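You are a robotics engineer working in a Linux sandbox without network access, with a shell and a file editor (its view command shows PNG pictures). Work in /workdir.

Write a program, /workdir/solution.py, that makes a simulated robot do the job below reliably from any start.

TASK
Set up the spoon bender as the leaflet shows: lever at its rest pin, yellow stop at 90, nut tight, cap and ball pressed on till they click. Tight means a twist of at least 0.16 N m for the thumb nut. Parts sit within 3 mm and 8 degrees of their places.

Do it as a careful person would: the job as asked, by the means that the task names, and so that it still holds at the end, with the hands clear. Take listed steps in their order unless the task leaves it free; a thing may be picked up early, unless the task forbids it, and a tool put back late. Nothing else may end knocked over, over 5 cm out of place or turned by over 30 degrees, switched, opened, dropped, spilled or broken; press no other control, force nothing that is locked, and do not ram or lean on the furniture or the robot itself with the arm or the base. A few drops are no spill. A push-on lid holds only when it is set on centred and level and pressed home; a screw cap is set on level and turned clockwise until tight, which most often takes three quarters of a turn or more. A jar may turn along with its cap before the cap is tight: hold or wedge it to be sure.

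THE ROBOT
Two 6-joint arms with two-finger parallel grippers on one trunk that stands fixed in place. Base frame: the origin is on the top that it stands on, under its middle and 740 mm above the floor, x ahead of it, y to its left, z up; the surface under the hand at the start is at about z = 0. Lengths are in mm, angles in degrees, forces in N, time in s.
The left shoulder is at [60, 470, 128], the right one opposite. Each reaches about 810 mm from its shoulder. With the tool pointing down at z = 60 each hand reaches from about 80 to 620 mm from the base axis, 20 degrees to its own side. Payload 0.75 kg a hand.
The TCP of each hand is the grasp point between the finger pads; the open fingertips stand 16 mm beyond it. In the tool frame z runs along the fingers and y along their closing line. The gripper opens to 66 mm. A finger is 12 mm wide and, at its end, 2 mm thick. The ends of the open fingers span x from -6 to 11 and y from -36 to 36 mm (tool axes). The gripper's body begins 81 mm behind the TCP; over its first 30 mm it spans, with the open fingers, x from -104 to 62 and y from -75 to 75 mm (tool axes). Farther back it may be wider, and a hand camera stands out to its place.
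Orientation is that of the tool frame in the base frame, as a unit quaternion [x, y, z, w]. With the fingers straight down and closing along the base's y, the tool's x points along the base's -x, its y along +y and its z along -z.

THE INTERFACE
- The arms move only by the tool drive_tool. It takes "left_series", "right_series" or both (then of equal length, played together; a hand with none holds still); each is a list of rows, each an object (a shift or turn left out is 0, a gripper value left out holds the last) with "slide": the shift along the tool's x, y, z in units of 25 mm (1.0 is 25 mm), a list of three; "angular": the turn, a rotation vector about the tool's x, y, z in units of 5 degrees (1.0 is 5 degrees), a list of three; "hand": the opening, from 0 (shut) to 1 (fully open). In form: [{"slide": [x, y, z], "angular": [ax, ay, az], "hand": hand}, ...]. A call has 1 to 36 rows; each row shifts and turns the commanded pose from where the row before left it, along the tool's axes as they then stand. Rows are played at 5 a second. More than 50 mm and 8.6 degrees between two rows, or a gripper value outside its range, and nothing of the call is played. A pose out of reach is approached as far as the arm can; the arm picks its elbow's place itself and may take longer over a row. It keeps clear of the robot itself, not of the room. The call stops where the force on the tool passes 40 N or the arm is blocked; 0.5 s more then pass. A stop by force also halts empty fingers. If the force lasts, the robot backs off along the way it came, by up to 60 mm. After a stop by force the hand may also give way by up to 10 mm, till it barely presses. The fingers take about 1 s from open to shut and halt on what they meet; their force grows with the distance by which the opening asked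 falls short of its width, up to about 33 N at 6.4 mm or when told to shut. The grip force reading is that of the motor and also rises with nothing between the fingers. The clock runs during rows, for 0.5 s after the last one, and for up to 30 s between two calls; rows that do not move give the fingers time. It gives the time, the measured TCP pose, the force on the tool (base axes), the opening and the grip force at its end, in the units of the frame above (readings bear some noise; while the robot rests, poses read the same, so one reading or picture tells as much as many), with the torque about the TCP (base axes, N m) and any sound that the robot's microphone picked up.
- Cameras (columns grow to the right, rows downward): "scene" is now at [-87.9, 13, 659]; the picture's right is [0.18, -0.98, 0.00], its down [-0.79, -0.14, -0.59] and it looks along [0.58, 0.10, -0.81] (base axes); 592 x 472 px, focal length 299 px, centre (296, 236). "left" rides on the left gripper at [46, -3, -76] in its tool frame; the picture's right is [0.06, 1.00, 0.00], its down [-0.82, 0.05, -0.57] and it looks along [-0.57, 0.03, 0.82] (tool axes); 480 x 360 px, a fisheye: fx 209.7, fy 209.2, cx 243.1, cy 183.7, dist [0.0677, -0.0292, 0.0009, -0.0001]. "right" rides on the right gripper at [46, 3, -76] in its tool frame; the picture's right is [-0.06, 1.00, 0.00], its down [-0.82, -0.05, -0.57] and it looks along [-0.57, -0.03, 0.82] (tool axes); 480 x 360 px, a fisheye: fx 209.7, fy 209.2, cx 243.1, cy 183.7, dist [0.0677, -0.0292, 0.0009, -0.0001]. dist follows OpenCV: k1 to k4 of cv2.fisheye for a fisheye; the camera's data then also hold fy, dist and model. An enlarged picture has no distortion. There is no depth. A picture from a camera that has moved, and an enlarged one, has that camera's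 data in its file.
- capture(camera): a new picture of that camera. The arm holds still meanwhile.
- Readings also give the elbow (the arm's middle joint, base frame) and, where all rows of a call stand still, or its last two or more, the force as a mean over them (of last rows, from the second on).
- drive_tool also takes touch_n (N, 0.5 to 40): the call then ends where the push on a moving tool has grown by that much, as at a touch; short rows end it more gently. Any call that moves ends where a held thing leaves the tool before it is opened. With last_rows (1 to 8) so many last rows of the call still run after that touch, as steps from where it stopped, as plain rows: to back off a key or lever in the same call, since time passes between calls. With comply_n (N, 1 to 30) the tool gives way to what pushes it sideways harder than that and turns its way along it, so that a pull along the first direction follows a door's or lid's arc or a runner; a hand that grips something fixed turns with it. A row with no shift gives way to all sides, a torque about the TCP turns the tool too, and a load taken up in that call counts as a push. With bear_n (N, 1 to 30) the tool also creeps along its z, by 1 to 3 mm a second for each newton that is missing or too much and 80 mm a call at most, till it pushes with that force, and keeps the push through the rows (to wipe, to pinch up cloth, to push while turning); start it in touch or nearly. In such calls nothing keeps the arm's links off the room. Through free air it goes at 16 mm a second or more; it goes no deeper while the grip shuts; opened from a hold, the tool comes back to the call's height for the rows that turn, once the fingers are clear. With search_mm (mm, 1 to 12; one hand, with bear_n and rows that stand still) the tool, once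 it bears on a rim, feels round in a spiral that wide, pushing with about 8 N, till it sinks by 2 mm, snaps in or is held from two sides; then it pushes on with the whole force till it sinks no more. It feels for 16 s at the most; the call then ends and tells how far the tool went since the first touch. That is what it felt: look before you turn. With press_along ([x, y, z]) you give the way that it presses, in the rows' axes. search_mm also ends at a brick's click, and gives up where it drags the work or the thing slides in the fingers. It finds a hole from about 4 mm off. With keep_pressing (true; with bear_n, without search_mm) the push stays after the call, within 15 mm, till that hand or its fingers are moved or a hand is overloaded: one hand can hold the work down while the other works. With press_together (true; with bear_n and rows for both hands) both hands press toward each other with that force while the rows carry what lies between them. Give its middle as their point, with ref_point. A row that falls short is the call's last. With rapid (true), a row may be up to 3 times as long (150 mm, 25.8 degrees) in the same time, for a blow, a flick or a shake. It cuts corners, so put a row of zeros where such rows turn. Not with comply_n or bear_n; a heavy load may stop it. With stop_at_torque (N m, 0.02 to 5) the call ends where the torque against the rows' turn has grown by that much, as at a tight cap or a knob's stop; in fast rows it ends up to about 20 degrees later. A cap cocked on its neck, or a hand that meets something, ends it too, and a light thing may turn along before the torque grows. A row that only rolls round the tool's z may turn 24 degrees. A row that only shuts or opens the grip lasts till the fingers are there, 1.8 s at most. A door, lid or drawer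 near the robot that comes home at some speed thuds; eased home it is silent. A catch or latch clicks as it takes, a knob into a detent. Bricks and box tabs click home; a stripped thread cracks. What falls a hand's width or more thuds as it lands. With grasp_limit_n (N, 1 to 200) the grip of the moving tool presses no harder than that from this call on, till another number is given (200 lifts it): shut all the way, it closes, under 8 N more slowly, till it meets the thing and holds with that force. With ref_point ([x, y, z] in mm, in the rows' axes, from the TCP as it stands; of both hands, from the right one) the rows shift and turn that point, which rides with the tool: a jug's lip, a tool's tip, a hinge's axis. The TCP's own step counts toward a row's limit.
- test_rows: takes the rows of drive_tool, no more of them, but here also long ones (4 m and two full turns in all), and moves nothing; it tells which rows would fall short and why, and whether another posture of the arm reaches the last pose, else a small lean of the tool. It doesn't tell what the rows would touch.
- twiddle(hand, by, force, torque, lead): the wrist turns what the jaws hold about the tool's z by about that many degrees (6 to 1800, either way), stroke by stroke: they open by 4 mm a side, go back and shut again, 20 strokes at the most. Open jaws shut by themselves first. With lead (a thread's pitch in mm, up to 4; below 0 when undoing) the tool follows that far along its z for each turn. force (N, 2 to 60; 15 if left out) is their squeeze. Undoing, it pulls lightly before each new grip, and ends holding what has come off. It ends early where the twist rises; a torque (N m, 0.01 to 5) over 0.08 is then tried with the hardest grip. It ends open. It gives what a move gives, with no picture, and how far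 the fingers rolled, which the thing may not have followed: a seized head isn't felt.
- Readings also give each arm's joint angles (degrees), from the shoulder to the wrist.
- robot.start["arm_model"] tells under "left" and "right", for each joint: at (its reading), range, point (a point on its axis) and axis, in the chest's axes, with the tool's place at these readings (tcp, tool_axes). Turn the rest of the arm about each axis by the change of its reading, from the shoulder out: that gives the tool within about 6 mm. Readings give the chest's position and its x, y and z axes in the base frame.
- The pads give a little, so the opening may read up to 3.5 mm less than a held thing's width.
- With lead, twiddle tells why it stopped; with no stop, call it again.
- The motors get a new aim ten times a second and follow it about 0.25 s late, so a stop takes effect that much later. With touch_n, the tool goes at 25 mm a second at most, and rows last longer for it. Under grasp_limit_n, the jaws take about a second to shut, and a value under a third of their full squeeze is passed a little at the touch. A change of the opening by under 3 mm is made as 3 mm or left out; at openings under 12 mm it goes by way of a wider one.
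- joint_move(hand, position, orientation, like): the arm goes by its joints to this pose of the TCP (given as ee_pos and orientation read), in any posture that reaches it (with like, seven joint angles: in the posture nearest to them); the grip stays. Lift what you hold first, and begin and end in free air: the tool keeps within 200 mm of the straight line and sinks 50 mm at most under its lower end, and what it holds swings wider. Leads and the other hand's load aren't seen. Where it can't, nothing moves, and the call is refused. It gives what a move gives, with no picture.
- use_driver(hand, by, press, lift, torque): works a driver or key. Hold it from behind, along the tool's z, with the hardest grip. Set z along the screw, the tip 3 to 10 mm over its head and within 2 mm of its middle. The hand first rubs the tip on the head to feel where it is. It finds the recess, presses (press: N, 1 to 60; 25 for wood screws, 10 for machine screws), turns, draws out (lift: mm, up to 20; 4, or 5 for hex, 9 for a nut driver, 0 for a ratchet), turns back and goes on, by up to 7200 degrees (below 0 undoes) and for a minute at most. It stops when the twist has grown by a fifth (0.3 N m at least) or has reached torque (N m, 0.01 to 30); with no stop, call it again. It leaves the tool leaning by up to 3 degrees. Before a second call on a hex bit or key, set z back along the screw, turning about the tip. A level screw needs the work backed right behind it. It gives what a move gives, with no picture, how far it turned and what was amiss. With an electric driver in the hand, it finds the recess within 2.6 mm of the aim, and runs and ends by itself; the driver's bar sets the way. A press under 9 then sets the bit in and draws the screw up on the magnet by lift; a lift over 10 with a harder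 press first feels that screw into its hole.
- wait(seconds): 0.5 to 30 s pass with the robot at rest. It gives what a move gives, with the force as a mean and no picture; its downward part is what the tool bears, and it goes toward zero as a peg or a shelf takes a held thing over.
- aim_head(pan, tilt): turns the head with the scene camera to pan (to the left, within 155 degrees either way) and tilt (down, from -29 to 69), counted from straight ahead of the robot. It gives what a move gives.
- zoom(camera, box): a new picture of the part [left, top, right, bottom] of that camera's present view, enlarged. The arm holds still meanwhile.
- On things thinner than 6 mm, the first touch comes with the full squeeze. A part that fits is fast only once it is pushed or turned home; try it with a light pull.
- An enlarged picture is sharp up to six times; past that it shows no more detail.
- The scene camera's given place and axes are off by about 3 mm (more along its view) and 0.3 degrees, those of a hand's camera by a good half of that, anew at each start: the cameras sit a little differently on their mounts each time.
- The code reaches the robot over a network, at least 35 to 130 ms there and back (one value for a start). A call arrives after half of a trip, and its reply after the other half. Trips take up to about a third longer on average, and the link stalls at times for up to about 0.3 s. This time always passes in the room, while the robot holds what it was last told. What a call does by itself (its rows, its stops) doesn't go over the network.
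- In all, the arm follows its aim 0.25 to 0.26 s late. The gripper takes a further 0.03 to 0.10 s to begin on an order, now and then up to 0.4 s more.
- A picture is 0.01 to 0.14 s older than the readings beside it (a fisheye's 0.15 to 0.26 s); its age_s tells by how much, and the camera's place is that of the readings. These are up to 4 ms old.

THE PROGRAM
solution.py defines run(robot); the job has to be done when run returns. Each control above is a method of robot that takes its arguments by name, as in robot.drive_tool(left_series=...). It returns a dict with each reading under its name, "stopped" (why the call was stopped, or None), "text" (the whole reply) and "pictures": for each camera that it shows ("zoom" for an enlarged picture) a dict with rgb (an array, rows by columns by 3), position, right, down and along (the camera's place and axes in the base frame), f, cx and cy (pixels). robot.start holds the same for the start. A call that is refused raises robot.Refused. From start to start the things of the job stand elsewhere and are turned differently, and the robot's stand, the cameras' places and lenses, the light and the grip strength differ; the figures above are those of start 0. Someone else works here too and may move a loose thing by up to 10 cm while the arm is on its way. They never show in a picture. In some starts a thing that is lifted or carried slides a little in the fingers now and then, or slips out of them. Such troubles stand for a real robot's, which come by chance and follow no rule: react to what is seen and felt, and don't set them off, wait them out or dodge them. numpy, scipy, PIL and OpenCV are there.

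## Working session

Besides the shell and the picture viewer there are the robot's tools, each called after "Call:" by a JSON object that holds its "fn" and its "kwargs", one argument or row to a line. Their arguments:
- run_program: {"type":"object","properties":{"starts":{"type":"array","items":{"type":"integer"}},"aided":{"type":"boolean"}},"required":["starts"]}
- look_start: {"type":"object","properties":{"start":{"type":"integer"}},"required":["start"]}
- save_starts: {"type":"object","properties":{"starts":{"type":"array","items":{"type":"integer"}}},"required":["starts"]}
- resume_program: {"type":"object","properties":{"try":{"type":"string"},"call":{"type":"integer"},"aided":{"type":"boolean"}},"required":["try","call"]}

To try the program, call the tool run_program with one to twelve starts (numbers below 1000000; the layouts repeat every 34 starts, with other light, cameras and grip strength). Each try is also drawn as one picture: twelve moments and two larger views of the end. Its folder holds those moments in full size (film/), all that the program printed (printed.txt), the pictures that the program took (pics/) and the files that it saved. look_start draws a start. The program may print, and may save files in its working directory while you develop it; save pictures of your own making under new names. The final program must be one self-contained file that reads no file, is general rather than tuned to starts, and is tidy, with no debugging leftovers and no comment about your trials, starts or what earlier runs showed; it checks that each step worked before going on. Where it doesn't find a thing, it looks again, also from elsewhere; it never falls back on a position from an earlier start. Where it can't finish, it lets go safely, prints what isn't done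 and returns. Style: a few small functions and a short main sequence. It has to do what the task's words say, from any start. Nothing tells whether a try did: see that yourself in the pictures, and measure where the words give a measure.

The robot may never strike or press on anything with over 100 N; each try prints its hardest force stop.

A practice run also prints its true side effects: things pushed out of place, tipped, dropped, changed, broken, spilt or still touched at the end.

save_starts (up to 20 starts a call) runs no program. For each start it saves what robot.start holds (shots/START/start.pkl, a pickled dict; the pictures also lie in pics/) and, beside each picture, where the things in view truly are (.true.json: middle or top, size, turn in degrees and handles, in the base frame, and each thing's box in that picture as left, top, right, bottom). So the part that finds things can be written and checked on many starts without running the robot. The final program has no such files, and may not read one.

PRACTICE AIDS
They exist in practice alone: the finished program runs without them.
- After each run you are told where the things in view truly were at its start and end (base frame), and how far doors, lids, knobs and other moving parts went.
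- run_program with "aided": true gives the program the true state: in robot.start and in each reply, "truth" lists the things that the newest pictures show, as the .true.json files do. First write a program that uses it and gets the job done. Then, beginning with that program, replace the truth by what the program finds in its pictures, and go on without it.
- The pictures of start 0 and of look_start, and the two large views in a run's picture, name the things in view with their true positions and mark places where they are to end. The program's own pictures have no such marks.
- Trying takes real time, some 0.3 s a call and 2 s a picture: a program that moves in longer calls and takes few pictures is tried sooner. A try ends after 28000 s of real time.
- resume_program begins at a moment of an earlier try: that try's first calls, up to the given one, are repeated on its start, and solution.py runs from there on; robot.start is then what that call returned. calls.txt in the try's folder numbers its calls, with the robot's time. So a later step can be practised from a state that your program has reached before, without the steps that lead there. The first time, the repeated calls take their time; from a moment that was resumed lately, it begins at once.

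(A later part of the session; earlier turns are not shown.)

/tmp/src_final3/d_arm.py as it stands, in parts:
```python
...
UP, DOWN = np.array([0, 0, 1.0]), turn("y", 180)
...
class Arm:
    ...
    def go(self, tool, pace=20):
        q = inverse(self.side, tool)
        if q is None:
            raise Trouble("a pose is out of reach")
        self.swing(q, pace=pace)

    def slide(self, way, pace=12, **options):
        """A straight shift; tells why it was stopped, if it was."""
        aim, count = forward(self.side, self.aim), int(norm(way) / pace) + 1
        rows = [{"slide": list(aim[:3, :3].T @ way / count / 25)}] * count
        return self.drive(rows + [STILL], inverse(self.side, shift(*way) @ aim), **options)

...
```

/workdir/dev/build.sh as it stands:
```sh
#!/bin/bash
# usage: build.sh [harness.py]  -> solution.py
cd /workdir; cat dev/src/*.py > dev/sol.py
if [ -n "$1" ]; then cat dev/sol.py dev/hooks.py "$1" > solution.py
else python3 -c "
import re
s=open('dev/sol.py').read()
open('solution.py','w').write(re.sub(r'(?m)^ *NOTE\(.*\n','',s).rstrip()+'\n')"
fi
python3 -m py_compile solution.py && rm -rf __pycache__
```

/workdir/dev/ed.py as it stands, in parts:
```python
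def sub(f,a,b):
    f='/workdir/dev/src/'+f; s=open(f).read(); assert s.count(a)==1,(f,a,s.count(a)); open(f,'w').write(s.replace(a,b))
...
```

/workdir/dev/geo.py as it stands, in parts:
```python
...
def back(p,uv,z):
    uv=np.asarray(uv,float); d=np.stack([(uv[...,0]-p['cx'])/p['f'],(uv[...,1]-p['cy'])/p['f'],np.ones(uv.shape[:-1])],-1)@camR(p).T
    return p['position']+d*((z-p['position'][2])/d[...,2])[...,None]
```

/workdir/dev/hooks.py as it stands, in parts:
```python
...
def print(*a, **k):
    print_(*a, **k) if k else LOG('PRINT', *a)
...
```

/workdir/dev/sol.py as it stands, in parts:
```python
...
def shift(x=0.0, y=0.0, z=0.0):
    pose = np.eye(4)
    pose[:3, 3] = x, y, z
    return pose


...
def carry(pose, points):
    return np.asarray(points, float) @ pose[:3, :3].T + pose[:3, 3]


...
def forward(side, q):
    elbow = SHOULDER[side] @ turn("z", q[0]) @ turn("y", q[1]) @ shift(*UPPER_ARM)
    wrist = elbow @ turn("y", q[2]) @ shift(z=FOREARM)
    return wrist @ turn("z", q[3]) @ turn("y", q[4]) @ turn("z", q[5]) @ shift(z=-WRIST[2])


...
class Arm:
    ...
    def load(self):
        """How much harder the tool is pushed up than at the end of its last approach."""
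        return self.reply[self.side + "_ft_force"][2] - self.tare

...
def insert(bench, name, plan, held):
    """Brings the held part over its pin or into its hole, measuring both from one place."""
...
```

```bash
cd /workdir; cat dev/src/h_hands.py dev/src/i_job.py
```

```text
# ---------------------------------------------------------------- taking and putting

def come_down(arm, tool):
    """Goes from anywhere above the bench to hover over a tool pose."""
    postures = route(arm, tool)
    if postures is None:
        raise Trouble("a pose is out of reach")
    arm.swing(*postures[:3])
    arm.way_up = postures[2::-1]


def draw_in(arm):
    """Goes back up the way that the arm last came down."""
    postures, arm.way_up = arm.way_up, None
    if postures:
        rise = forward(arm.side, postures[0])[2, 3] - arm.tool[2, 3]
        if rise > 15:
            arm.slide(rise * UP, pace=15)
        arm.swing(*postures[1:])


def lower(arm, tool, point, beyond=0.0, push=9.0):
    """Lowers a point of the tool onto its place, or until it meets a push; tells what is left to go."""
    goal = carry(tool, point)
    left = carry(arm.tool, point) - goal
    stride = np.clip((arm.tool - forward(arm.side, arm.q + arm.offsets + arm.strain(push * UP)))[2, 3], 2, 9)
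    for _ in range(50):
        if left[2] + beyond < 0.7 or arm.load > push:
            break
        if arm.slide(-np.clip(left[2] + beyond, 1.2, stride) * UP - np.clip(left, -1, 1) * [0.6, 0.6, 0]):
            break
        left = carry(arm.tool, point) - goal
    return left[2]


def held_pose(arm, name, guess):
    """The pose of the gripped part in the tool's frame, where it may have slid or pivoted."""
    if not arm.holding:
        raise Trouble(f"the {name} is not in the hand")
    tool, pad, lever = arm.tool, shift(PAD_MIDDLE, 0, TIP - 7), name == LEVER
    shape, half = PARTS[name].shape, PARTS[name].height / 2
    view = arm.look(carry(tool @ guess, [37, 0, 10] if lever else half * UP), 70 if lever else half + 25, fingers=True)
    slides = np.vstack([grid(4, 1) + aside * UP for aside in range(-2, 3)])[:, [0, 2, 1]] @ tool[:3, :3].T
    spins = range(-18, 19, 2 if lever else 6) if lever or abs(guess[2, 2]) < 0.9 else [0]
    turned = [tool @ pad @ turn("y", pitch) @ turn("z", spin) @ inv(pad) @ guess
              for spin in spins for pitch in range(-15, 16, 5 if lever else 3)]
    best = NO_FIT
    for slip in (0, 7, 14, 21):
        expected = shift(z=-slip) @ tool @ guess
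        matches = [view.match(shape, placed(pose, 0), pose[:3, 3] + slides - slip * UP) for pose in turned]
        for start in [expected] + [pose for _, pose in likeliest(matches, 3)]:
            fit = refine([view], shape, expected, [3, 3, 3, 4, 4, 8 if lever else 0.01], FINE, start)
            best = clearest([best, fit])
        if best.support > 0.6:
            break
    if best.support < 0.42:
        raise Trouble(f"the {name} is not where it should be in the hand")
    return inv(tool) @ best.pose


def hover(bench, name, plan, laid):
    """Brings an open hand over a part; tells whether the part lies as the plan supposes."""
    park(bench.arms["right" if plan.arm.side == "left" else "left"])
    plan.arm.jaws(66)
    come_down(plan.arm, bench.poses[name] @ plan.hold)
    return look_closely(bench, plan.arm, name, laid)


def grasp(bench, name, plan):
    """Closes the hovering hand on a part; gives the part's pose in the tool's frame."""
    arm, tool = plan.arm, bench.poses[name] @ plan.hold
    bench.tried.append(tool)
    arm.jaws(plan.width + SPARE)
    arm.approach(shift(z=heights(name, bench.poses[name]).max() + TIP + 3 - tool[2, 3]) @ tool)
    stuck = lower(arm, tool, [0, 0, 0])
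    held = inv(arm.tool) @ bench.poses.pop(name)
    if stuck > 3:
        raise Trouble(f"the fingers met something beside the {name}")
    arm.relax()
    arm.jaws(0, grasp_limit_n=200)
    if abs(arm.width + 1 - plan.width) > (4 if name == BALL else 3):
        arm.jaws(max(plan.width, arm.width, PARTS[name].grips[0].width) + SPARE)
        raise Trouble(f"the grip missed the {name}")
    bench.tried.clear()
    return shift(y=-(held @ plan.hold)[1, 3]) @ held


def take(bench, name, plan):
    """Picks a part up; gives its pose in the tool's frame."""
    held, plan.arm.clicked = grasp(bench, name, plan), False
    plan.arm.slide(HOVER * UP, pace=15)
    held = held_pose(plan.arm, name, held)
    draw_in(plan.arm)
    return held


def let_go(bench, arm, name, pose):
    arm.relax()
    arm.jaws(max(arm.width + arm.shut, PARTS[name].grips[0].width) + SPARE)
    bench.poses[name] = pose
    arm.slide(HOVER * UP, pace=15)


def set_down(bench, name, plan, held):
    arm = plan.arm
    come_down(arm, plan.goal @ plan.hold)
    held = held_pose(arm, name, held)
    tool = aligned(name, plan.goal, arm.tool @ held) @ inv(held)
    arm.approach(shift(z=6) @ tool)
    lower(arm, tool, [0, 0, 0], beyond=5, push=4)
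    let_go(bench, arm, name, plan.goal)
    draw_in(arm)


def sink(arm, name, tool, foot):
    """Lowers a held part as far as it goes without force, feeling for the way where it stands on a rim."""
    for feel in (True, True, False):
        stuck = lower(arm, tool, foot, beyond=4, push=4.5)
        aside = norm((carry(arm.tool, foot) - carry(tool, foot))[:2])
        NOTE("  stuck", carry(arm.tool, foot) - carry(tool, foot), arm.reply["left_ft_force"], arm.width)
        if stuck < PARTS[name].loose or aside > 6 or not arm.holding:
            return arm.holding and aside <= 6
        if feel:
            arm.drive([STILL] * 2, None, bear_n=9, search_mm=3, press_along=list(-arm.reading[2, :3]))
    return False


def insert(bench, name, plan, held):
    """Brings the held part over its pin or into its hole, measuring both from one place."""
    arm, depth = plan.arm, PARTS[name].depth
    come_down(arm, shift(z=depth - 25) @ plan.goal @ plan.hold)
    for _ in range(4):
        seat = sight_seat(bench, arm, name, arm.look(bench.seat(name)[:3, 3], 70))
        held = held_pose(arm, name, held)
        tool, foot = aligned(name, seat, arm.tool @ held) @ inv(held), held[:3, 3]
        arm.approach(shift(z=depth + 2.5) @ tool, foot)
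        NOTE("  entry", carry(arm.tool, foot) - carry(tool, foot), step_between(arm.tool, tool)[3:])
        if sink(arm, name, tool, foot):
            return
        arm.slide((tool[2, 3] + depth + 35 - arm.tool[2, 3]) * UP)
    raise Trouble(f"the {name} does not go in")


# ---------------------------------------------------------------- the job

PITCH = 1.5                              # of the nut's thread
ENOUGH_TWIST, AMPLE_TWIST = 0.22, 0.3    # N m; both leave a margin over the 0.16 that is asked
AT_REST = -0.2                           # the lever's angle at its rest pin


def pull_up(arm):
    """Turns the seated nut slowly with a firm grip, at most until the pads slip; tells whether it got tight."""
    arm.roll(5, 2)
    friction, twists = arm.twist, [0.0]
    arm.jaws(0, grasp_limit_n=200)
    while len(twists) < 15 and twists[-1] < AMPLE_TWIST:
        arm.roll(2.5, 1.3)
        twists.append(arm.twist - friction)
        NOTE("  tight %.1f %.1f" % (arm.q[5], arm.aim[5] - arm.q[5]), friction, arm.twist, arm.width)
    return twists[-1] >= AMPLE_TWIST or sorted(twists)[-3] > ENOUGH_TWIST


def tighten(arm):
    """Spins the gripped nut down stroke by stroke and pulls it up; tells whether it got tight."""
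    place = carry(arm.tool, PADS)
    for _ in range(16):
        before = arm.q[5]
        seated = arm.roll(150 - before, 15, stop_at_torque=0.12)
        NOTE("  stroke %.0f" % (arm.q[5] - before), arm.twist, carry(arm.tool, PADS) - place, arm.width)
        place[2] -= PITCH * (arm.q[5] - before) / 360
        if not arm.holding or norm(place - carry(arm.tool, PADS)) > 8:
            break
        arm.relax()
        arm.jaws(42)
        arm.slide(place - carry(arm.tool, PADS))
        if arm.roll(-150 - arm.q[5], 22):
            break
        arm.slide(place - carry(arm.tool, PADS))
        NOTE("  regrip", carry(arm.tool, PADS) - place)
        if seated and pull_up(arm):
            return True
        arm.jaws(0, grasp_limit_n=12)
    return False


def press(bench, arm, name):
    """Pushes on a part's top with the shut fingertips, ever harder, until it clicks."""
    tip, top = [PAD_MIDDLE, 0, TIP], carry(bench.poses[name], PARTS[name].height * UP)
    tool = shift(*top - carry(arm.tool, tip)) @ arm.tool
    arm.jaws(0)
    for force in (18, 32, 48, 64):
        arm.approach(shift(z=4) @ tool, tip)
        lower(arm, tool, tip, beyond=6, push=3)
        arm.push(force * UP)
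        NOTE("  press", force, carry(arm.tool, tip) - top, arm.reply["left_ft_force"])
        arm.relax()
        arm.slide(45 * UP, pace=15)
        if arm.clicked:
            break
    arm.jaws(66)


def fit_part(bench, name, plan):
    """Puts a part on, unless it is on already, makes it fast and checks that it sits."""
    arm = plan.arm
    if off_seat(bench, name) < PARTS[name].loose:
        grasp(bench, name, plan)
        arm.slide(-8 * UP)
    else:
        insert(bench, name, plan, take(bench, name, plan))
    tight = name != NUT or tighten(arm)
    let_go(bench, arm, name, bench.seat(name))
    find_on_seat(bench, arm, name)
    if name in (CAP, BALL) and not arm.clicked and off_seat(bench, name) < PARTS[name].loose:
        press(bench, arm, name)
        find_on_seat(bench, arm, name)
    draw_in(arm)
    if off_seat(bench, name) > 4 or not tight or name in (CAP, BALL) and not arm.clicked:
        raise Trouble(f"the {name} is not fast on its seat")


def locate(bench, name, attempt):
    """Finds a part; after failed attempts it is also sought on its seat and from the hands."""
    if attempt:
        bench.poses.pop(name, None)
        bench.strayed.add(name)
    plan = attempt % 2 and plan_fitting(bench, name, bench.seat(name))
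    if plan:
        come_down(plan.arm, bench.seat(name) @ plan.hold)
        find_on_seat(bench, plan.arm, name)
        draw_in(plan.arm)
    if name not in bench.poses:
        survey(bench)
    if name not in bench.poses or len(bench.mistakes[name]) > 1:
        scout(bench, name)
    if name not in bench.poses:
        raise Trouble(f"the {name} is not found")


def mount(bench, name, attempt):
    """Brings a part onto its seat, by way of a free spot if it lies badly."""
    locate(bench, name, attempt)
    laid = False
    for _ in range(8):
        plan, direct = plan_next(bench, name)
        if plan is None:
            break
        if not hover(bench, name, plan, laid):
            draw_in(plan.arm)
        elif direct:
            fit_part(bench, name, plan)
            bench.loose.remove(name)
            return
        else:
            set_down(bench, name, plan, take(bench, name, plan))
            laid = True
    bench.mistakes[name].append(bench.poses[name])
    raise Trouble(f"no hand can get at the {name}")


def swing_lever(bench, arm, angle):
    """Turns the gripped lever round its post, never turning back through its friction."""
    goal, way = heading(carry(inv(bench.plate), arm.tool[:3, 3])) + angle, np.sign(angle)
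    for _ in range(40):
        point = carry(inv(bench.plate), arm.tool[:3, 3])
        left = (goal - heading(point)) * way
        if left < 0.1:
            break
        step = way * np.clip(0.7 * left, 0.35, 6)
        if arm.slide(bench.plate[:3, :3] @ (carry(turn("z", step), point) - point)):
            break


def rest_lever(bench):
    """Checks that the lever lies at its rest pin, and leads it there by its far end if not."""
    arm = bench.arms["left"]
    name, height, width = (LEVER, 22, 10) if BALL in bench.loose else (BALL, 43.5, 33)
    hold = min((shift(145, 0, height) @ turn("z", spin) @ DOWN @ shift(-PAD_MIDDLE, 0, 7 - TIP) for spin in (90, 270)),
               key=lambda hold: tightness(bench, arm, bench.poses[LEVER] @ hold, width + SPARE, name))
    arm.jaws(66)
    come_down(arm, bench.poses[LEVER] @ hold)
    for slack in (0.15, 0.35, 0.55, 0.75, 0.95):
        seat = sight_seat(bench, arm, BALL, arm.look(bench.seat(BALL)[:3, 3], 70), strict=True)
        error = lever_angle(bench) - AT_REST
        if abs(error) < 0.65:
            return draw_in(arm)
        tool = seat @ inv(PARTS[BALL].seat) @ hold
        arm.jaws(width + SPARE)
        arm.approach(shift(z=26) @ tool)
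        lower(arm, tool, [0, 0, 0])
        arm.jaws(0, grasp_limit_n=15)
        swing_lever(bench, arm, -error - np.sign(error) * slack)
        let_go(bench, arm, LEVER, bench.poses[LEVER] @ turn("z", -error))
    raise Trouble("the lever is not at its rest pin")


def back_off(bench):
    """Leaves both hands open and parked; what one still holds is set down on a free spot."""
    for arm in bench.arms.values():
        draw_in(arm)
        if arm.holding:
            tool = facing(arm.side, free_spot(bench, None) + (TIP + 2) * UP)
            come_down(arm, shift(z=35) @ tool)
            arm.approach(shift(z=60) @ tool)
            lower(arm, tool, [0, 0, 0], push=5)
            arm.jaws(66)
            draw_in(arm)
        park(arm)
        arm.jaws(66)


def persist(bench, step, attempts):
    """Runs a step, which is told the number of the attempt, until it works; tells whether it did."""
    for attempt in range(attempts):
        try:
            if attempt:
                back_off(bench)
            step(attempt)
            return True
        except (Trouble, bench.robot.Refused) as trouble:
            print(trouble)
    return False


def assemble(bench):
    """Does the leaflet's steps in their order; gives what is not done."""
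    if not persist(bench, lambda _: calibrate(bench), 3):
        return list(PARTS)
    find_furniture(bench)
    rested = True
    for name in PARTS:
        if not persist(bench, lambda attempt: mount(bench, name, attempt), 10):
            break
        if name in (LEVER, NUT, BALL) or not bench.loose:
            rested = persist(bench, lambda _: rest_lever(bench), 3)
    return bench.loose + ["lever at its rest pin"] * (not rested)


def run(robot):
    bench = Bench(robot)
    undone = assemble(bench)
    persist(bench, lambda _: back_off(bench), 3)
    print("Not done: " + ", ".join(undone) if undone else "The spoon bender is set up.")
```

```bash
cd /workdir; cat dev/src/d_arm.py dev/src/g_plan.py
```

```text
# ---------------------------------------------------------------- the arms

SHOULDER = {"left": shift(60, 470, 128), "right": shift(60, -470, 128)}
JOINT_SIGN = {"left": np.array([-1, 1, 1, -1, 1, -1]), "right": np.ones(6)}
JOINT_LOW = np.array([-130, -45, 28, -100, 16, -160])
JOINT_HIGH = np.array([130, 67, 168, 100, 120, 160])
UPPER_ARM, FOREARM, WRIST = (60, 0, 300), 300, (0, 0, -200)
SAG = np.array([0, 0.9, 0.5, 0, 0, 0])       # how far the joints rest from their command
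LAG = np.array([5, 5, 9, 5, 5, 5])           # more than they ever trail it in free air
RUN_UP = np.array([0.8, 1.9, 1.5, 0, 0, 0])  # more than the joints' friction bands
STIFFNESS = np.repeat([4.8, 1.2], 3)         # N m a degree
UP, DOWN = np.array([0, 0, 1.0]), turn("y", 180)
STILL = {"slide": [0, 0, 0]}


def forward(side, q):
    elbow = SHOULDER[side] @ turn("z", q[0]) @ turn("y", q[1]) @ shift(*UPPER_ARM)
    wrist = elbow @ turn("y", q[2]) @ shift(z=FOREARM)
    return wrist @ turn("z", q[3]) @ turn("y", q[4]) @ turn("z", q[5]) @ shift(z=-WRIST[2])


def inverse(side, tool):
    """Joint angles for a tool pose, or None if it is out of reach."""
    x, y, z = carry(inv(SHOULDER[side]) @ tool, WRIST)
    upper, crank = norm(UPPER_ARM), np.arctan2(UPPER_ARM[0], UPPER_ARM[2])
    cosine = (x * x + y * y + z * z - upper ** 2 - FOREARM ** 2) / (2 * upper * FOREARM)
    if abs(cosine) > 1:
        return None
    bend = np.arccos(cosine)
    rise = np.arctan2(np.hypot(x, y), z) - np.arctan2(FOREARM * np.sin(bend), upper + FOREARM * cosine)
    q = np.degrees([np.arctan2(y, x), rise - crank, bend + crank])
    wrist = turn("y", -q[1] - q[2]) @ turn("z", -q[0]) @ tool
    return np.r_[q, heading(wrist[:2, 2]), lean(wrist[:3, 2]), heading([-wrist[2, 0], wrist[2, 1]])]


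def rows_through(poses):
    steps = [step_between(a, b) for a, b in zip(poses, poses[1:])]
    return [{"slide": list(step[:3] / 25), "angular": list(step[3:] / 5)} for step in steps]


class Arm:
    """One arm: its readings, the errors found in them, and its moves in true coordinates."""

    def __init__(self, robot, side):
        self.robot, self.side = robot, side
        self.offsets, self.camera_error = np.zeros(6), np.eye(4)
        self.read(robot.start)
        self.lens = robot.start["pictures"][side]
        self.nominal_mount = inv(self.reading) @ camera_pose(self.lens)
        self.aim, self.shut, self.clicked, self.tare, self.way_up = self.q - SAG, False, False, 0.0, None

    def read(self, reply):
        self.reply, self.width = reply, reply[self.side + "_gripper_width"]
        self.reading = shift(*reply[self.side + "_ee_pos"])
        self.reading[:3, :3] = Rotation.from_quat(reply[self.side + "_orientation"]).as_matrix()
        q = np.delete(reply[self.side + "_joint angles"], 2) * JOINT_SIGN[self.side]
        grain = np.repeat([0.05, 0.04], 3)
        self.q = q + least_squares(
            lambda d: np.r_[step_between(self.reading, forward(self.side, q + d)) / grain, d / 0.03],
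            np.zeros(6), max_nfev=2).x

    @property
    def tool(self):
        return forward(self.side, self.q + self.offsets)

    @property
    def mount(self):
        return self.nominal_mount @ self.camera_error

    def allows(self, q):
        """Whether a true posture lies well within the joints' ranges."""
        return q is not None and ((q - self.offsets > JOINT_LOW) & (q - self.offsets < JOINT_HIGH)).all()

    def drive(self, rows, aim, **options):
        """Plays rows that lead to the commanded posture `aim`; tells why they were stopped, if they were."""
        for first in range(0, len(rows), 36):
            self.read(self.robot.drive_tool(**{self.side + "_series": rows[first:first + 36]}, **options))
            self.clicked |= any(sound in str(self.reply.get("heard")) for sound in ("snap", "click"))
            stopped = "a pose is out of reach" if "out of reach" in self.reply["text"] else self.reply["stopped"]
            if stopped:
                break
        self.aim = self.q - SAG if stopped or aim is None else aim
        if "left the tool" in str(self.reply["stopped"]) and not self.holding:
            raise Trouble("the part slipped out of the fingers")
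        return stopped

    def swing(self, *postures, pace=30):
        """Goes through true postures, all joints turning evenly; the command keeps its lead."""
        aims = [self.aim] + [q - self.offsets + self.aim - self.q for q in postures]
        poses = [forward(self.side, self.aim)]
        for a, b in zip(aims, aims[1:]):
            probe = [forward(self.side, q) for q in np.linspace(a, b, 7)]
            steps = np.array([step_between(*pair) for pair in zip(probe, probe[1:])]) * 6
            count = int(max(norm(steps[:, :3], axis=1).max() / pace, norm(steps[:, 3:], axis=1).max() / 7)) + 1
            poses += [forward(self.side, q) for q in np.linspace(a, b, count + 1)[1:]]
        stopped = self.drive(rows_through(poses) + [STILL], aims[-1])
        if stopped:
            raise Trouble("a move was cut short: " + stopped)
        if (abs(self.aim + SAG - self.q) > LAG).any():
            self.aim = self.q - SAG
            raise Trouble("the arm did not get where it was sent")

    def go(self, tool, pace=20):
        q = inverse(self.side, tool)
        if q is None:
            raise Trouble("a pose is out of reach")
        self.swing(q, pace=pace)

    def slide(self, way, pace=12, **options):
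        """A straight shift; tells why it was stopped, if it was."""
        aim, count = forward(self.side, self.aim), int(norm(way) / pace) + 1
        rows = [{"slide": list(aim[:3, :3].T @ way / count / 25)}] * count
        return self.drive(rows + [STILL], inverse(self.side, shift(*way) @ aim), **options)

    def roll(self, angle, pace, **options):
        """Turns the hand about the middle of its pads; tells why it was stopped, if it was."""
        count = int(abs(angle) / pace) + 1
        rows = [{"angular": [0, 0, angle / count / 5]}] * count
        return self.drive(rows + [STILL], self.aim + [0, 0, 0, 0, 0, angle], ref_point=PADS, **options)

    def push(self, force, torque=(0, 0, 0)):
        """Pushes against so much more force and torque, straining each joint by its share."""
        aim = self.aim + self.strain(force, torque)
        self.drive(rows_through([forward(self.side, q) for q in (self.aim, aim)]) + [STILL] * 2, aim, rapid=True)

    def relax(self):
        """Takes all strain off the joints, so that the hand stays where it is when it is freed."""
        self.push(*(np.negative(self.reply[self.side + key]) for key in ("_ft_force", "_ft_torque")))
        self.aim = self.q - SAG

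    def approach(self, tool, point=(0, 0, 0)):
        """Brings a point of the tool down on its place so that no joint turns back through its friction."""
        goal, q = carry(tool, point), inverse(self.side, tool)
        if q is None:
            raise Trouble("a pose is out of reach")
        run_up = carry(forward(self.side, q - RUN_UP), WRIST) - carry(tool, WRIST)
        for share in (2, 1.15, 0.7):
            self.go(shift(*share * run_up) @ tool)
        for offset in (0.35 * run_up, 0.04 * run_up + 3 * UP, 0):
            self.slide(goal + offset - carry(self.tool, point))
        self.tare += self.load

    @property
    def load(self):
        """How much harder the tool is pushed up than at the end of its last approach."""
        return self.reply[self.side + "_ft_force"][2] - self.tare

    def strain(self, force, torque=(0, 0, 0)):
        """How far each joint is commanded past the arm when the tool meets a force and a torque."""
        ways = [step_between(self.tool, forward(self.side, q)) for q in self.q + self.offsets + np.eye(6)]
        wrench = np.array([np.degrees(force) / 1000, torque]) @ self.tool[:3, :3]
        return -(ways @ wrench.ravel()) / STIFFNESS

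    @property
    def holding(self):
        return self.shut and self.width > 4

    @property
    def twist(self):
        return self.reply[self.side + "_ft_torque"][2]

    def jaws(self, width, **options):
        self.shut = width == 0
        self.drive([{"hand": float(np.clip(width / 66, 0, 1))}, STILL], self.aim, **options)

    def look(self, point=None, radius=None, fingers=False):
        """An enlarged view round a point, or a wide one; the fingers are blanked unless they are wanted."""
        box, local = [100, 0, 380, 280], 130 * UP
        if point is not None:
            local = carry(inv(self.tool @ self.mount), point)
            angle = np.arctan2(norm(local[:2]), local[2])
            bent = angle * np.polyval([*self.lens["dist"][::-1], 1], angle ** 2) * self.lens["f"]
            half = np.clip(radius / norm(local) * self.lens["f"], 40, 140)
            middle = local[:2] / norm(local[:2]) * bent + [self.lens["cx"], self.lens["cy"]]
            middle = np.clip(middle, half, [480 - half, 360 - half])
            box = [*(middle - half), *(middle + half)]
        picture = self.robot.zoom(camera=self.side, box=[int(v) for v in box])["pictures"]["zoom"]
        q, seen_from = self.q, inv(forward(self.side, self.q)) @ camera_pose(picture)
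        view = View(picture, lambda: forward(self.side, q + self.offsets) @ seen_from @ self.camera_error, local[2])
        if not fingers:
            corners = np.hstack([finger_corners(self.width, back) + [[1, 0, 1]] for back in (0, 26, 66)])
            pair = [(self.tool, lambda eye, p=points: joined([(p, p)])) for points in corners.reshape(2, -1, 3)]
            view.clear &= cv2.dilate(view.covered(pair), np.ones((7, 7))) == 0
        return view


# ---------------------------------------------------------------- planning

Plan = namedtuple("Plan", "arm hold width goal")     # hold: the tool's pose in the part's frame
HOVER, SPARE = 60, 11        # height for a last look; opening beyond a part's width
DICE = np.random.default_rng(0)                      # so that a second attempt takes another grip


def route(arm, tool):
    """The postures that lead down to a tool pose from well above everything, or None."""
    low, near = (inverse(arm.side, shift(z=height) @ tool) for height in (0, HOVER))
    if low is None or near is None:
        return None
    reach = norm(carry(inv(SHOULDER[arm.side]) @ tool, WRIST)[:2])
    hub, high = (inverse(arm.side, SHOULDER[arm.side] @ turn("z", low[0]) @ shift(out, 0, up) @ DOWN)
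                 for out, up in ((350, 70), (np.clip(reach, 290, 520), 45)))
    hub[5] = near[5]
    high[3:] = (hub[3:] + near[3:]) / 2
    return [hub, high, near, low]


def reaches(arm, tool):
    """Whether an arm gets to a tool pose and over it, with the hand clear of its own shoulder."""
    rail = carry(inv(SHOULDER[arm.side]) @ tool, JAW_RAIL.filled(200))
    postures = (inverse(arm.side, shift(z=height) @ tool) for height in (0, HOVER))
    return norm(rail[:, :2], axis=1).min() > 103 and all(map(arm.allows, postures))


def tightness(bench, arm, tool, width, name):
    """How close to things, seen or felt, the arm comes on its way to a tool pose; infinite where it cannot go."""
    if not reaches(arm, tool):
        return np.inf
    postures = route(arm, tool)
    postures = np.linspace(postures[:-1], postures[1:], 4, axis=1)[:, 1:].reshape(-1, 6)
    fingers, body, links = [], [], []
    for k, q in enumerate(postures):
        pose, opening = forward(arm.side, q), width if k > 5 else 66
        ends = np.vstack([finger_corners(opening, back) for back in (0, 6, 13, 21, 30, 40, 52, 66, 82)])
        fingers.append(carry(pose, np.vstack([ends, (ends[::2] + ends[1::2]) / 2])))
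        body.append(carry(pose, HAND_BODY))
        upper = SHOULDER[arm.side] @ turn("z", q[0]) @ turn("y", q[1])
        links += [carry(upper, [20, 0, 300]), *np.linspace(carry(upper, UPPER_ARM), carry(pose, WRIST), 6)]
    fingers, body = np.vstack(fingers), np.vstack(body)
    gap = min(bench.gaps(fingers, name).min(), bench.gaps(body, name).min() - 5,
              bench.gaps(np.array(links)).min() - 45, body[:, 2].min() - 6)
    if gap < bench.margin or crowding(bench, body, 14) > 3:
        return np.inf
    alike = [abs(tool[:3, 1] @ other[:3, 1]) ** 12 for other in bench.tried if norm((tool - other)[:3, 3]) < 20]
    return 120 / min(gap - bench.margin + 1, 15) + 3 * crowding(bench, fingers, 4) ** 0.5 + 40 * sum(alike)


def crowding(bench, points, radius):
    """How many points of the clutter on the table have one of these points low over them."""
    low = points[points[:, 2] < 25, :2]
    return (cKDTree(low).query(bench.clutter[:, :2], distance_upper_bound=radius)[0] < radius).sum() if len(low) else 0


def holds(name, pose):
    """The ways to grip a part where it lies: hold, width and how little it is liked."""
    floor, grips = heights(name, pose).min(), PARTS[name].grips[:1 if upright(pose) else None]
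    for rank, (frame, width, spins, reach) in enumerate(grips):
        tips = finger_corners(width + SPARE, 0)
        for spin, pitch in itertools.product(spins, range(5, 361, 5)):
            hold = frame @ turn("z", spin) @ turn("y", pitch) @ shift(-PAD_MIDDLE, 0, reach - TIP)
            tool = pose @ hold
            if tool[2, 2] < -0.6 and abs(tool[2, 1]) < 0.55:
                short = max(floor + 1.5 - carry(tool, tips)[:, 2].min(), 0) / -tool[2, 2]
                dislike = lean(-tool[:3, 2]) + 60 * abs(tool[2, 1]) + 3 * short + 40 * (rank > 0)
                if reach - short > 3:
                    yield hold @ shift(z=-short), width, dislike


def upright(pose):
    return lean(pose[:3, 2]) < 25


def heights(name, pose):
    """The heights of points all over a part's outline."""
    eyes = np.array([(900, 0, 0), (-900, 0, 0), (0, 900, 0), (0, -900, 0), (1, 0, 900)])
    return carry(pose, np.vstack([PARTS[name].shape(eye)[0] for eye in eyes] + [PARTS[name].height * UP]))[:, 2]


def spun(goal, hold):
    """A round part's lying pose, spun so that the hand comes from above."""
    return goal if abs(goal[2, 2]) > 0.9 else goal @ turn("z", heading(-goal[2]) - heading(hold[:, 2]))


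def cheapest(bench, name, pose, arms, goals, most_slant=180):
    """The safest way to take a part from a pose to one of the goal poses, or None."""
    options = [(cost + 5 * DICE.random(), Plan(arm, hold, width, None))
               for hold, width, cost in holds(name, pose) if lean(-hold[:3, 2]) <= most_slant
               for arm in arms if reaches(arm, pose @ hold)]
    best, least = None, np.inf
    for cost, plan in sorted(options, key=lambda option: option[0]):
        ends = [spun(goal, plan.hold) for goal in goals]
        tilts = np.array([lean(-(goal @ plan.hold)[:3, 2]) for goal in ends])
        if not ends or tilts.min() > 61 or cost + tilts.min() + 16 > least:
            continue
        cost += tightness(bench, plan.arm, pose @ plan.hold, plan.width + SPARE, name)
        for k in np.argsort(tilts):
            if tilts[k] <= 61 and cost + tilts[k] + 8 < least:
                total = cost + tilts[k] + tightness(bench, plan.arm, ends[k] @ plan.hold, plan.width + SPARE, name)
                if total < least:
                    best, least = plan._replace(goal=ends[k]), total
    return best


def free_spot(bench, name):
    """The clearest place on the table that both arms reach."""
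    spots = grid(130, 15) + [210, 10, 10]
    spots = spots[(spots[:, 0] > 160) & (np.hypot(spots[:, 0] - 60, abs(spots[:, 1]) + 470) < 540)]
    room = bench.gaps(spots, name)
    if len(bench.clutter):
        room = np.minimum(room, np.sort(norm(spots[:, None] - bench.clutter, axis=2), axis=1)[:, :8].max(1))
    return spots[np.argmax(np.minimum(room, 90) - 0.05 * norm(spots - [210, 10, 0], axis=1))] * [1, 1, 0]


def plan_fitting(bench, name, pose):
    if not upright(pose):
        return None
    goals = [bench.seat(name) @ turn("z", spin) for spin in ([0] if name == LEVER else range(0, 360, 30))]
    return cheapest(bench, name, pose, [bench.arms["left"]], goals, 1 if name in (NUT, CAP, BALL) else 21)


def poses_at(name, spot, tilt):
    """A part's poses with some tilt on a spot, turned all ways round."""
    pose = turn("y", tilt) @ shift(-70 if name == LEVER else 0, 0, -PARTS[name].height / 2)
    pose = shift(z=-heights(name, pose).min()) @ pose
    return [shift(*spot) @ turn("z", yaw) @ pose for yaw in range(0, 360, 20)]


def plan_moving(bench, name, pose):
    """A move to a free spot that stands the part up, or else lays it so that the next move can.

    Where a grip has just failed, the part is first taken out as it lies, which needs less room.
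    """
    spot, arms, outline = free_spot(bench, name), bench.arms.values(), PARTS[name].shape(900 * UP + 1)[0]
    standing = [goal for goal in poses_at(name, spot, 0) if bench.gaps(carry(goal, outline), name).min() > 8]
    at_once, plan = cheapest(bench, name, pose, arms, standing), None
    if upright(pose) or at_once and all(norm((pose - tool)[:2, 3]) > 60 for tool in bench.tried):
        return at_once
    lying = poses_at(name, spot, LYING.get(name, [90])[0])
    good = np.array([cheapest(bench, name, goal, arms, standing) is not None for goal in lying])
    for chosen in (good & np.roll(good, 1) & np.roll(good, -1), good):
        plan = plan or cheapest(bench, name, pose, arms, list(itertools.compress(lying, chosen)))
    for tilt in (105, 180) if pose[2, 2] < -0.9 else ():
        plan = plan or cheapest(bench, name, pose, arms, poses_at(name, spot, tilt))
    return plan or at_once


def plan_next(bench, name):
    """The next move for a part, or None, and whether it leads to the seat."""
    for margin in MARGINS:
        bench.margin = margin
        direct = plan_fitting(bench, name, bench.poses[name])
        plan = direct or plan_moving(bench, name, bench.poses[name])
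        if plan:
            break
    bench.margin = MARGINS[0]
    return plan, direct is not None
```

```bash
cd /workdir; ls runs | tail -75 | tr '\n' ' '; echo; python3 - <<'E'
import glob,pickle,numpy as np,sys
sys.path.insert(0,'dev')
from stiff import *
tot=0
for f in sorted(glob.glob('runs/0[34]*/drives.pkl')):
    D=pickle.load(open(f,'rb')); tot+=1
    out=[]
    for i,d in enumerate(D):
        if d['F'][2]>10 and d['w']>3 and D[i-1]['F'][2]<=10:
            T=forward(d['side'],d['q']+d['off'])
            out.append('%d%s z%.0f w%.0f F%s'%(d['n'],d['side'][0],T[2,3],d['w'],'/'.join('%.0f'%x['F'][2] for x in D[i-3:i+2])))
    if f>='runs/040': print(f[5:-11],len(D),' | '.join(out)[:330])
print(tot)
E
```

```text
034_start69 034_start70 034_start71 034_start80 035_start20 035_start21 035_start22 035_start23 035_start24 035_start25 036_start24 036_start35 036_start41 036_start49 036_start58 036_start92 037_start126 037_start24 037_start54 037_start57 037_start58 037_start92 038_start24 039_start24 039_start37 039_start55 039_start56 039_start59 040_start26 040_start27 040_start28 040_start29 040_start30 040_start31 041_start27 041_start28 041_start30 041_start31 042_start12 042_start3 042_start30 042_start7 043_start122 043_start123 043_start124 043_start125 043_start127 043_start132 044_start104 044_start108 044_start110 044_start114 044_start116 044_start119 045_start137 045_start139 045_start141 045_start143 045_start32 045_start33 046_start145 046_start147 046_start149 046_start151 046_start154 046_start155 047_start155 048_start155 049_start155 050_start145 050_start147 050_start155 051_start145 051_start147 051_start155 
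041_start27 680 49l z20 w46 F1/3/8/15/4 | 86l z50 w32 F3/3/4/12/6 | 133l z29 w21 F2/3/7/13/3 | 262l z110 w30 F1/2/5/12/11 | 396l z20 w30 F1/2/7/10/-1 | 492l z29 w43 F2/2/8/14/-4 | 524l z29 w43 F2/2/8/10/13 | 553l z29 w43 F1/5/8/14/1 | 605l z105 w29 F1/1/2/11/3 | 815l z54 w23 F1/1/1/10/5
041_start28 820 314l z67 w35 F1/-0/1/11/-1 | 351l z110 w31 F1/1/3/12/7 | 459l z69 w24 F2/2/2/10/-0 | 498l z91 w17 F2/2/2/11/1 | 656l z103 w29 F-2/2/1/10/-0 | 818l z65 w15 F0/1/3/13/-0
041_start30 700 49l z17 w44 F3/3/8/12/1 | 79l z48 w32 F2/2/4/14/-1 | 501l z71 w24 F2/1/1/10/3 | 538r z16 w17 F1/1/2/11/-1 | 574l z91 w17 F2/2/3/11/1 | 763l z52 w15 F2/2/2/10/1
041_start31 530 209l z67 w35 F1/0/5/11/-0 | 356l z71 w24 F3/2/6/11/4 | 630l z54 w23 F1/1/4/12/-2
042_start12 280 55l z21 w29 F8/8/9/10/10 | 228l z17 w44 F3/3/7/14/0 | 245l z24 w32 F2/2/3/10/0
042_start3 320 58l z19 w28 F9/10/10/11/-0
042_start30 280 166l z24 w17 F-1/-0/2/10/-0 | 228l z16 w46 F2/2/8/16/-3
042_start7 320 159r z12 w29 F6/8/9/12/0 | 239l z16 w44 F2/2/7/12/18 | 404l z17 w15 F2/1/5/12/2
043_start122 650 79l z48 w32 F2/2/4/12/3 | 372l z69 w25 F2/2/3/12/2 | 513l z90 w17 F9/1/2/12/4 | 593l z85 w29 F2/1/5/13/5
043_start123 580 71l z48 w32 F8/-1/5/11/1 | 424l z92 w17 F8/0/5/12/2
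043_start124 550 82l z49 w32 F2/3/5/11/2 | 205l z65 w34 F1/3/6/11/0 | 395r z16 w17 F2/3/2/11/0 | 468l z40 w31 F2/1/4/10/2
043_start125 580 200l z69 w35 F1/2/4/10/-1 | 241l z106 w30 F1/7/10/11/1 | 379r z16 w17 F2/2/1/11/-0 | 451l z20 w44 F2/1/7/12/6 | 467l z43 w31 F2/4/6/10/1 | 506l z85 w29 F2/2/2/11/2 | 598l z64 w15 F1/2/4/13/2
043_start127 710 240l z69 w35 F0/1/0/11/0 | 384l z71 w24 F6/4/2/11/1 | 510l z37 w31 F2/2/6/11/1 | 550l z87 w30 F2/1/2/10/0 | 658r z14 w26 F2/2/8/12/-0 | 718r z14 w26 F2/2/3/12/0 | 787r z13 w26 F4/2/9/14/4 | 844l z49 w15 F1/1/5/12/3
043_start132 680 50l z18 w45 F2/8/10/14/-1 | 72l z48 w33 F8/-2/3/11/3 | 261l z67 w35 F-0/1/1/11/3 | 298l z110 w30 F1/2/2/12/7 | 511l z92 w17 F2/3/9/13/-1 | 798l z54 w23 F1/0/1/10/2
044_start104 620 354l z71 w25 F3/2/6/11/0 | 649r z15 w26 F2/7/8/10/13 | 708l z48 w15 F1/1/5/11/3 | 751l z55 w23 F1/2/3/11/2
044_start108 560 51l z17 w45 F2/2/6/12/4 | 105l z47 w33 F7/-0/6/12/1 | 510l z85 w29 F2/2/3/11/2 | 580l z48 w15 F2/2/2/10/2
044_start110 680 52l z17 w45 F3/2/9/16/9 | 83l z47 w33 F2/2/2/11/5 | 133l z66 w10 F-1/-2/2/10/2 | 270l z109 w30 F2/1/2/10/7 | 550l z87 w30 F2/2/2/11/1 | 663l z19 w27 F3/5/9/11/17
044_start114 680 101l z48 w32 F2/2/6/12/2 | 263l z68 w34 F0/0/6/13/2 | 407l z70 w25 F2/3/6/11/-1 | 481l z94 w17 F1/2/3/12/-0
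044_start116 570 459l z22 w44 F2/2/9/11/2 | 574l z50 w15 F2/2/3/13/1
044_start119 580 549l z93 w30 F3/3/6/12/-1 | 609l z50 w15 F2/1/2/11/1
048_start155 20 
53
```

```bash
cd /workdir; python3 - <<'E'
import sys; sys.path.insert(0,'dev')
from ed import *
sub('d_arm.py' if False else 'dev/src/d_arm.py','''        for share in (2, 1.15, 0.7):
            self.go(shift(*share * run_up) @ tool)
        for offset in (0.35 * run_up, 0.04 * run_up + 3 * UP, 0):
            self.slide(goal + offset - carry(self.tool, point))
        self.tare += self.load
''','''        for share in (2, 1.15, 0.7):
            self.tare += self.load
            self.go(shift(*share * run_up) @ tool)
        for offset in (0.35 * run_up, 0.04 * run_up + 3 * UP, 0):
            if self.load > 12:
                return
            self.slide(goal + offset - carry(self.tool, point))
        self.tare += self.load
''')
E
cat dev/ed.py; cat dev/gap.py; sed -n '/def approach/,/def strain/p' dev/src/d_arm.py
```

```text
def sub(f,a,b):
    f='/workdir/dev/src/'+f; s=open(f).read(); assert s.count(a)==1,(f,a,s.count(a)); open(f,'w').write(s.replace(a,b))
def cut(f,a,b,new):
    f='/workdir/dev/src/'+f; s=open(f).read(); assert s.count(a)==1,(f,a,s.count(a)); i=s.index(a); j=s.index(b,i+1) if b else len(s); open(f,'w').write(s[:i]+new+s[j:])
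class Done(Exception): pass
def run(robot):
    robot = Counting(robot); b = Bench(robot); calibrate(b); find_furniture(b); survey(b)
    px, py = b.plate[:2, 3].round(); base = np.array([5 * round(px / 5) - 275, 5 * round(py / 5) - 130, 0.])
    rng = np.random.default_rng(int(abs(b.errors[0]) * 1e5))
    def fitting(bench, name, pose):
        if upright(pose) and pose[1, 3] > -150 + base[1] and pose[0, 3] < 290: raise Done()
    globals()['plan_fitting'] = fitting
    for name, spot in ((BALL, (385, -372, 0)), ('angle stop', (330, -250, 0)), (BALL, (300, -310, 0))):
        try:
            back_off(b); b.strayed.add(name); b.poses.pop(name, None); survey(b); arm = b.arms['right']; goal = spot + base + 40 * UP
            for _ in range(3):
                plan = cheapest(b, name, b.poses[name], [arm], poses_at(name, goal, 80 if name == BALL else 60))
                if plan and hover(b, name, plan, False): break
                draw_in(arm)
            take(b, name, plan); come_down(arm, plan.goal @ plan.hold); arm.go(plan.goal @ plan.hold); arm.jaws(66); draw_in(arm)
            LOG('PRINT INJECT', name, goal); robot.wait(seconds=3)
            try: persist(b, lambda attempt: mount(b, name, attempt + 1), 9); LOG('PRINT gave up')
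            except Done: LOG('PRINT recovered', b.poses[name][:3, 3].round())
        except Exception: LOG('PRINT', traceback.format_exc()[-300:])
    back_off(b)
    def approach(self, tool, point=(0, 0, 0)):
        """Brings a point of the tool down on its place so that no joint turns back through its friction."""
        goal, q = carry(tool, point), inverse(self.side, tool)
        if q is None:
            raise Trouble("a pose is out of reach")
        run_up = carry(forward(self.side, q - RUN_UP), WRIST) - carry(tool, WRIST)
        for share in (2, 1.15, 0.7):
            self.go(shift(*share * run_up) @ tool)
        for offset in (0.35 * run_up, 0.04 * run_up + 3 * UP, 0):
            self.slide(goal + offset - carry(self.tool, point))
        self.tare += self.load

    @property
    def load(self):
        """How much harder the tool is pushed up than at the end of its last approach."""
        return self.reply[self.side + "_ft_force"][2] - self.tare

    def strain(self, force, torque=(0, 0, 0)):Traceback (most recent call last):
  File "<stdin>", line 3, in <module>
  File "/workdir/dev/ed.py", line 2, in sub
    f='/workdir/dev/src/'+f; s=open(f).read(); assert s.count(a)==1,(f,a,s.count(a)); open(f,'w').write(s.replace(a,b))
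                               ~~~~^^^
FileNotFoundError: [Errno 2] No such file or directory: '/workdir/dev/src/dev/src/d_arm.py'
```

```bash
cd /workdir; python3 - <<'E'
import sys; sys.path.insert(0,'dev')
from ed import *
sub('d_arm.py','''        for share in (2, 1.15, 0.7):
            self.go(shift(*share * run_up) @ tool)
        for offset in (0.35 * run_up, 0.04 * run_up + 3 * UP, 0):
            self.slide(goal + offset - carry(self.tool, point))
''','''        for share in (2, 1.15, 0.7):
            self.tare += self.load
            self.go(shift(*share * run_up) @ tool)
        for offset in (0.35 * run_up, 0.04 * run_up + 3 * UP, 0):
            if self.load > 12:
                return
            self.slide(goal + offset - carry(self.tool, point))
''')
sub('d_arm.py','''        """Brings a point of the tool down on its place so that no joint turns back through its friction."""
''','''        """Brings a point of the tool down on its place, or on what is in the way, with no joint turning back."""
''')
E
dev/build.sh; python3 dev/lint.py; awk 'length>120' solution.py | wc -l; grep -c -E 'NOTE|SHOW' solution.py; wc -l solution.py; cp solution.py dev/final4.py; rm -rf /tmp/src_final4; cp -r dev/src /tmp/src_final4
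```

```text
unused def run
undefined set() lines 1524
0
0
1524 solution.py
```

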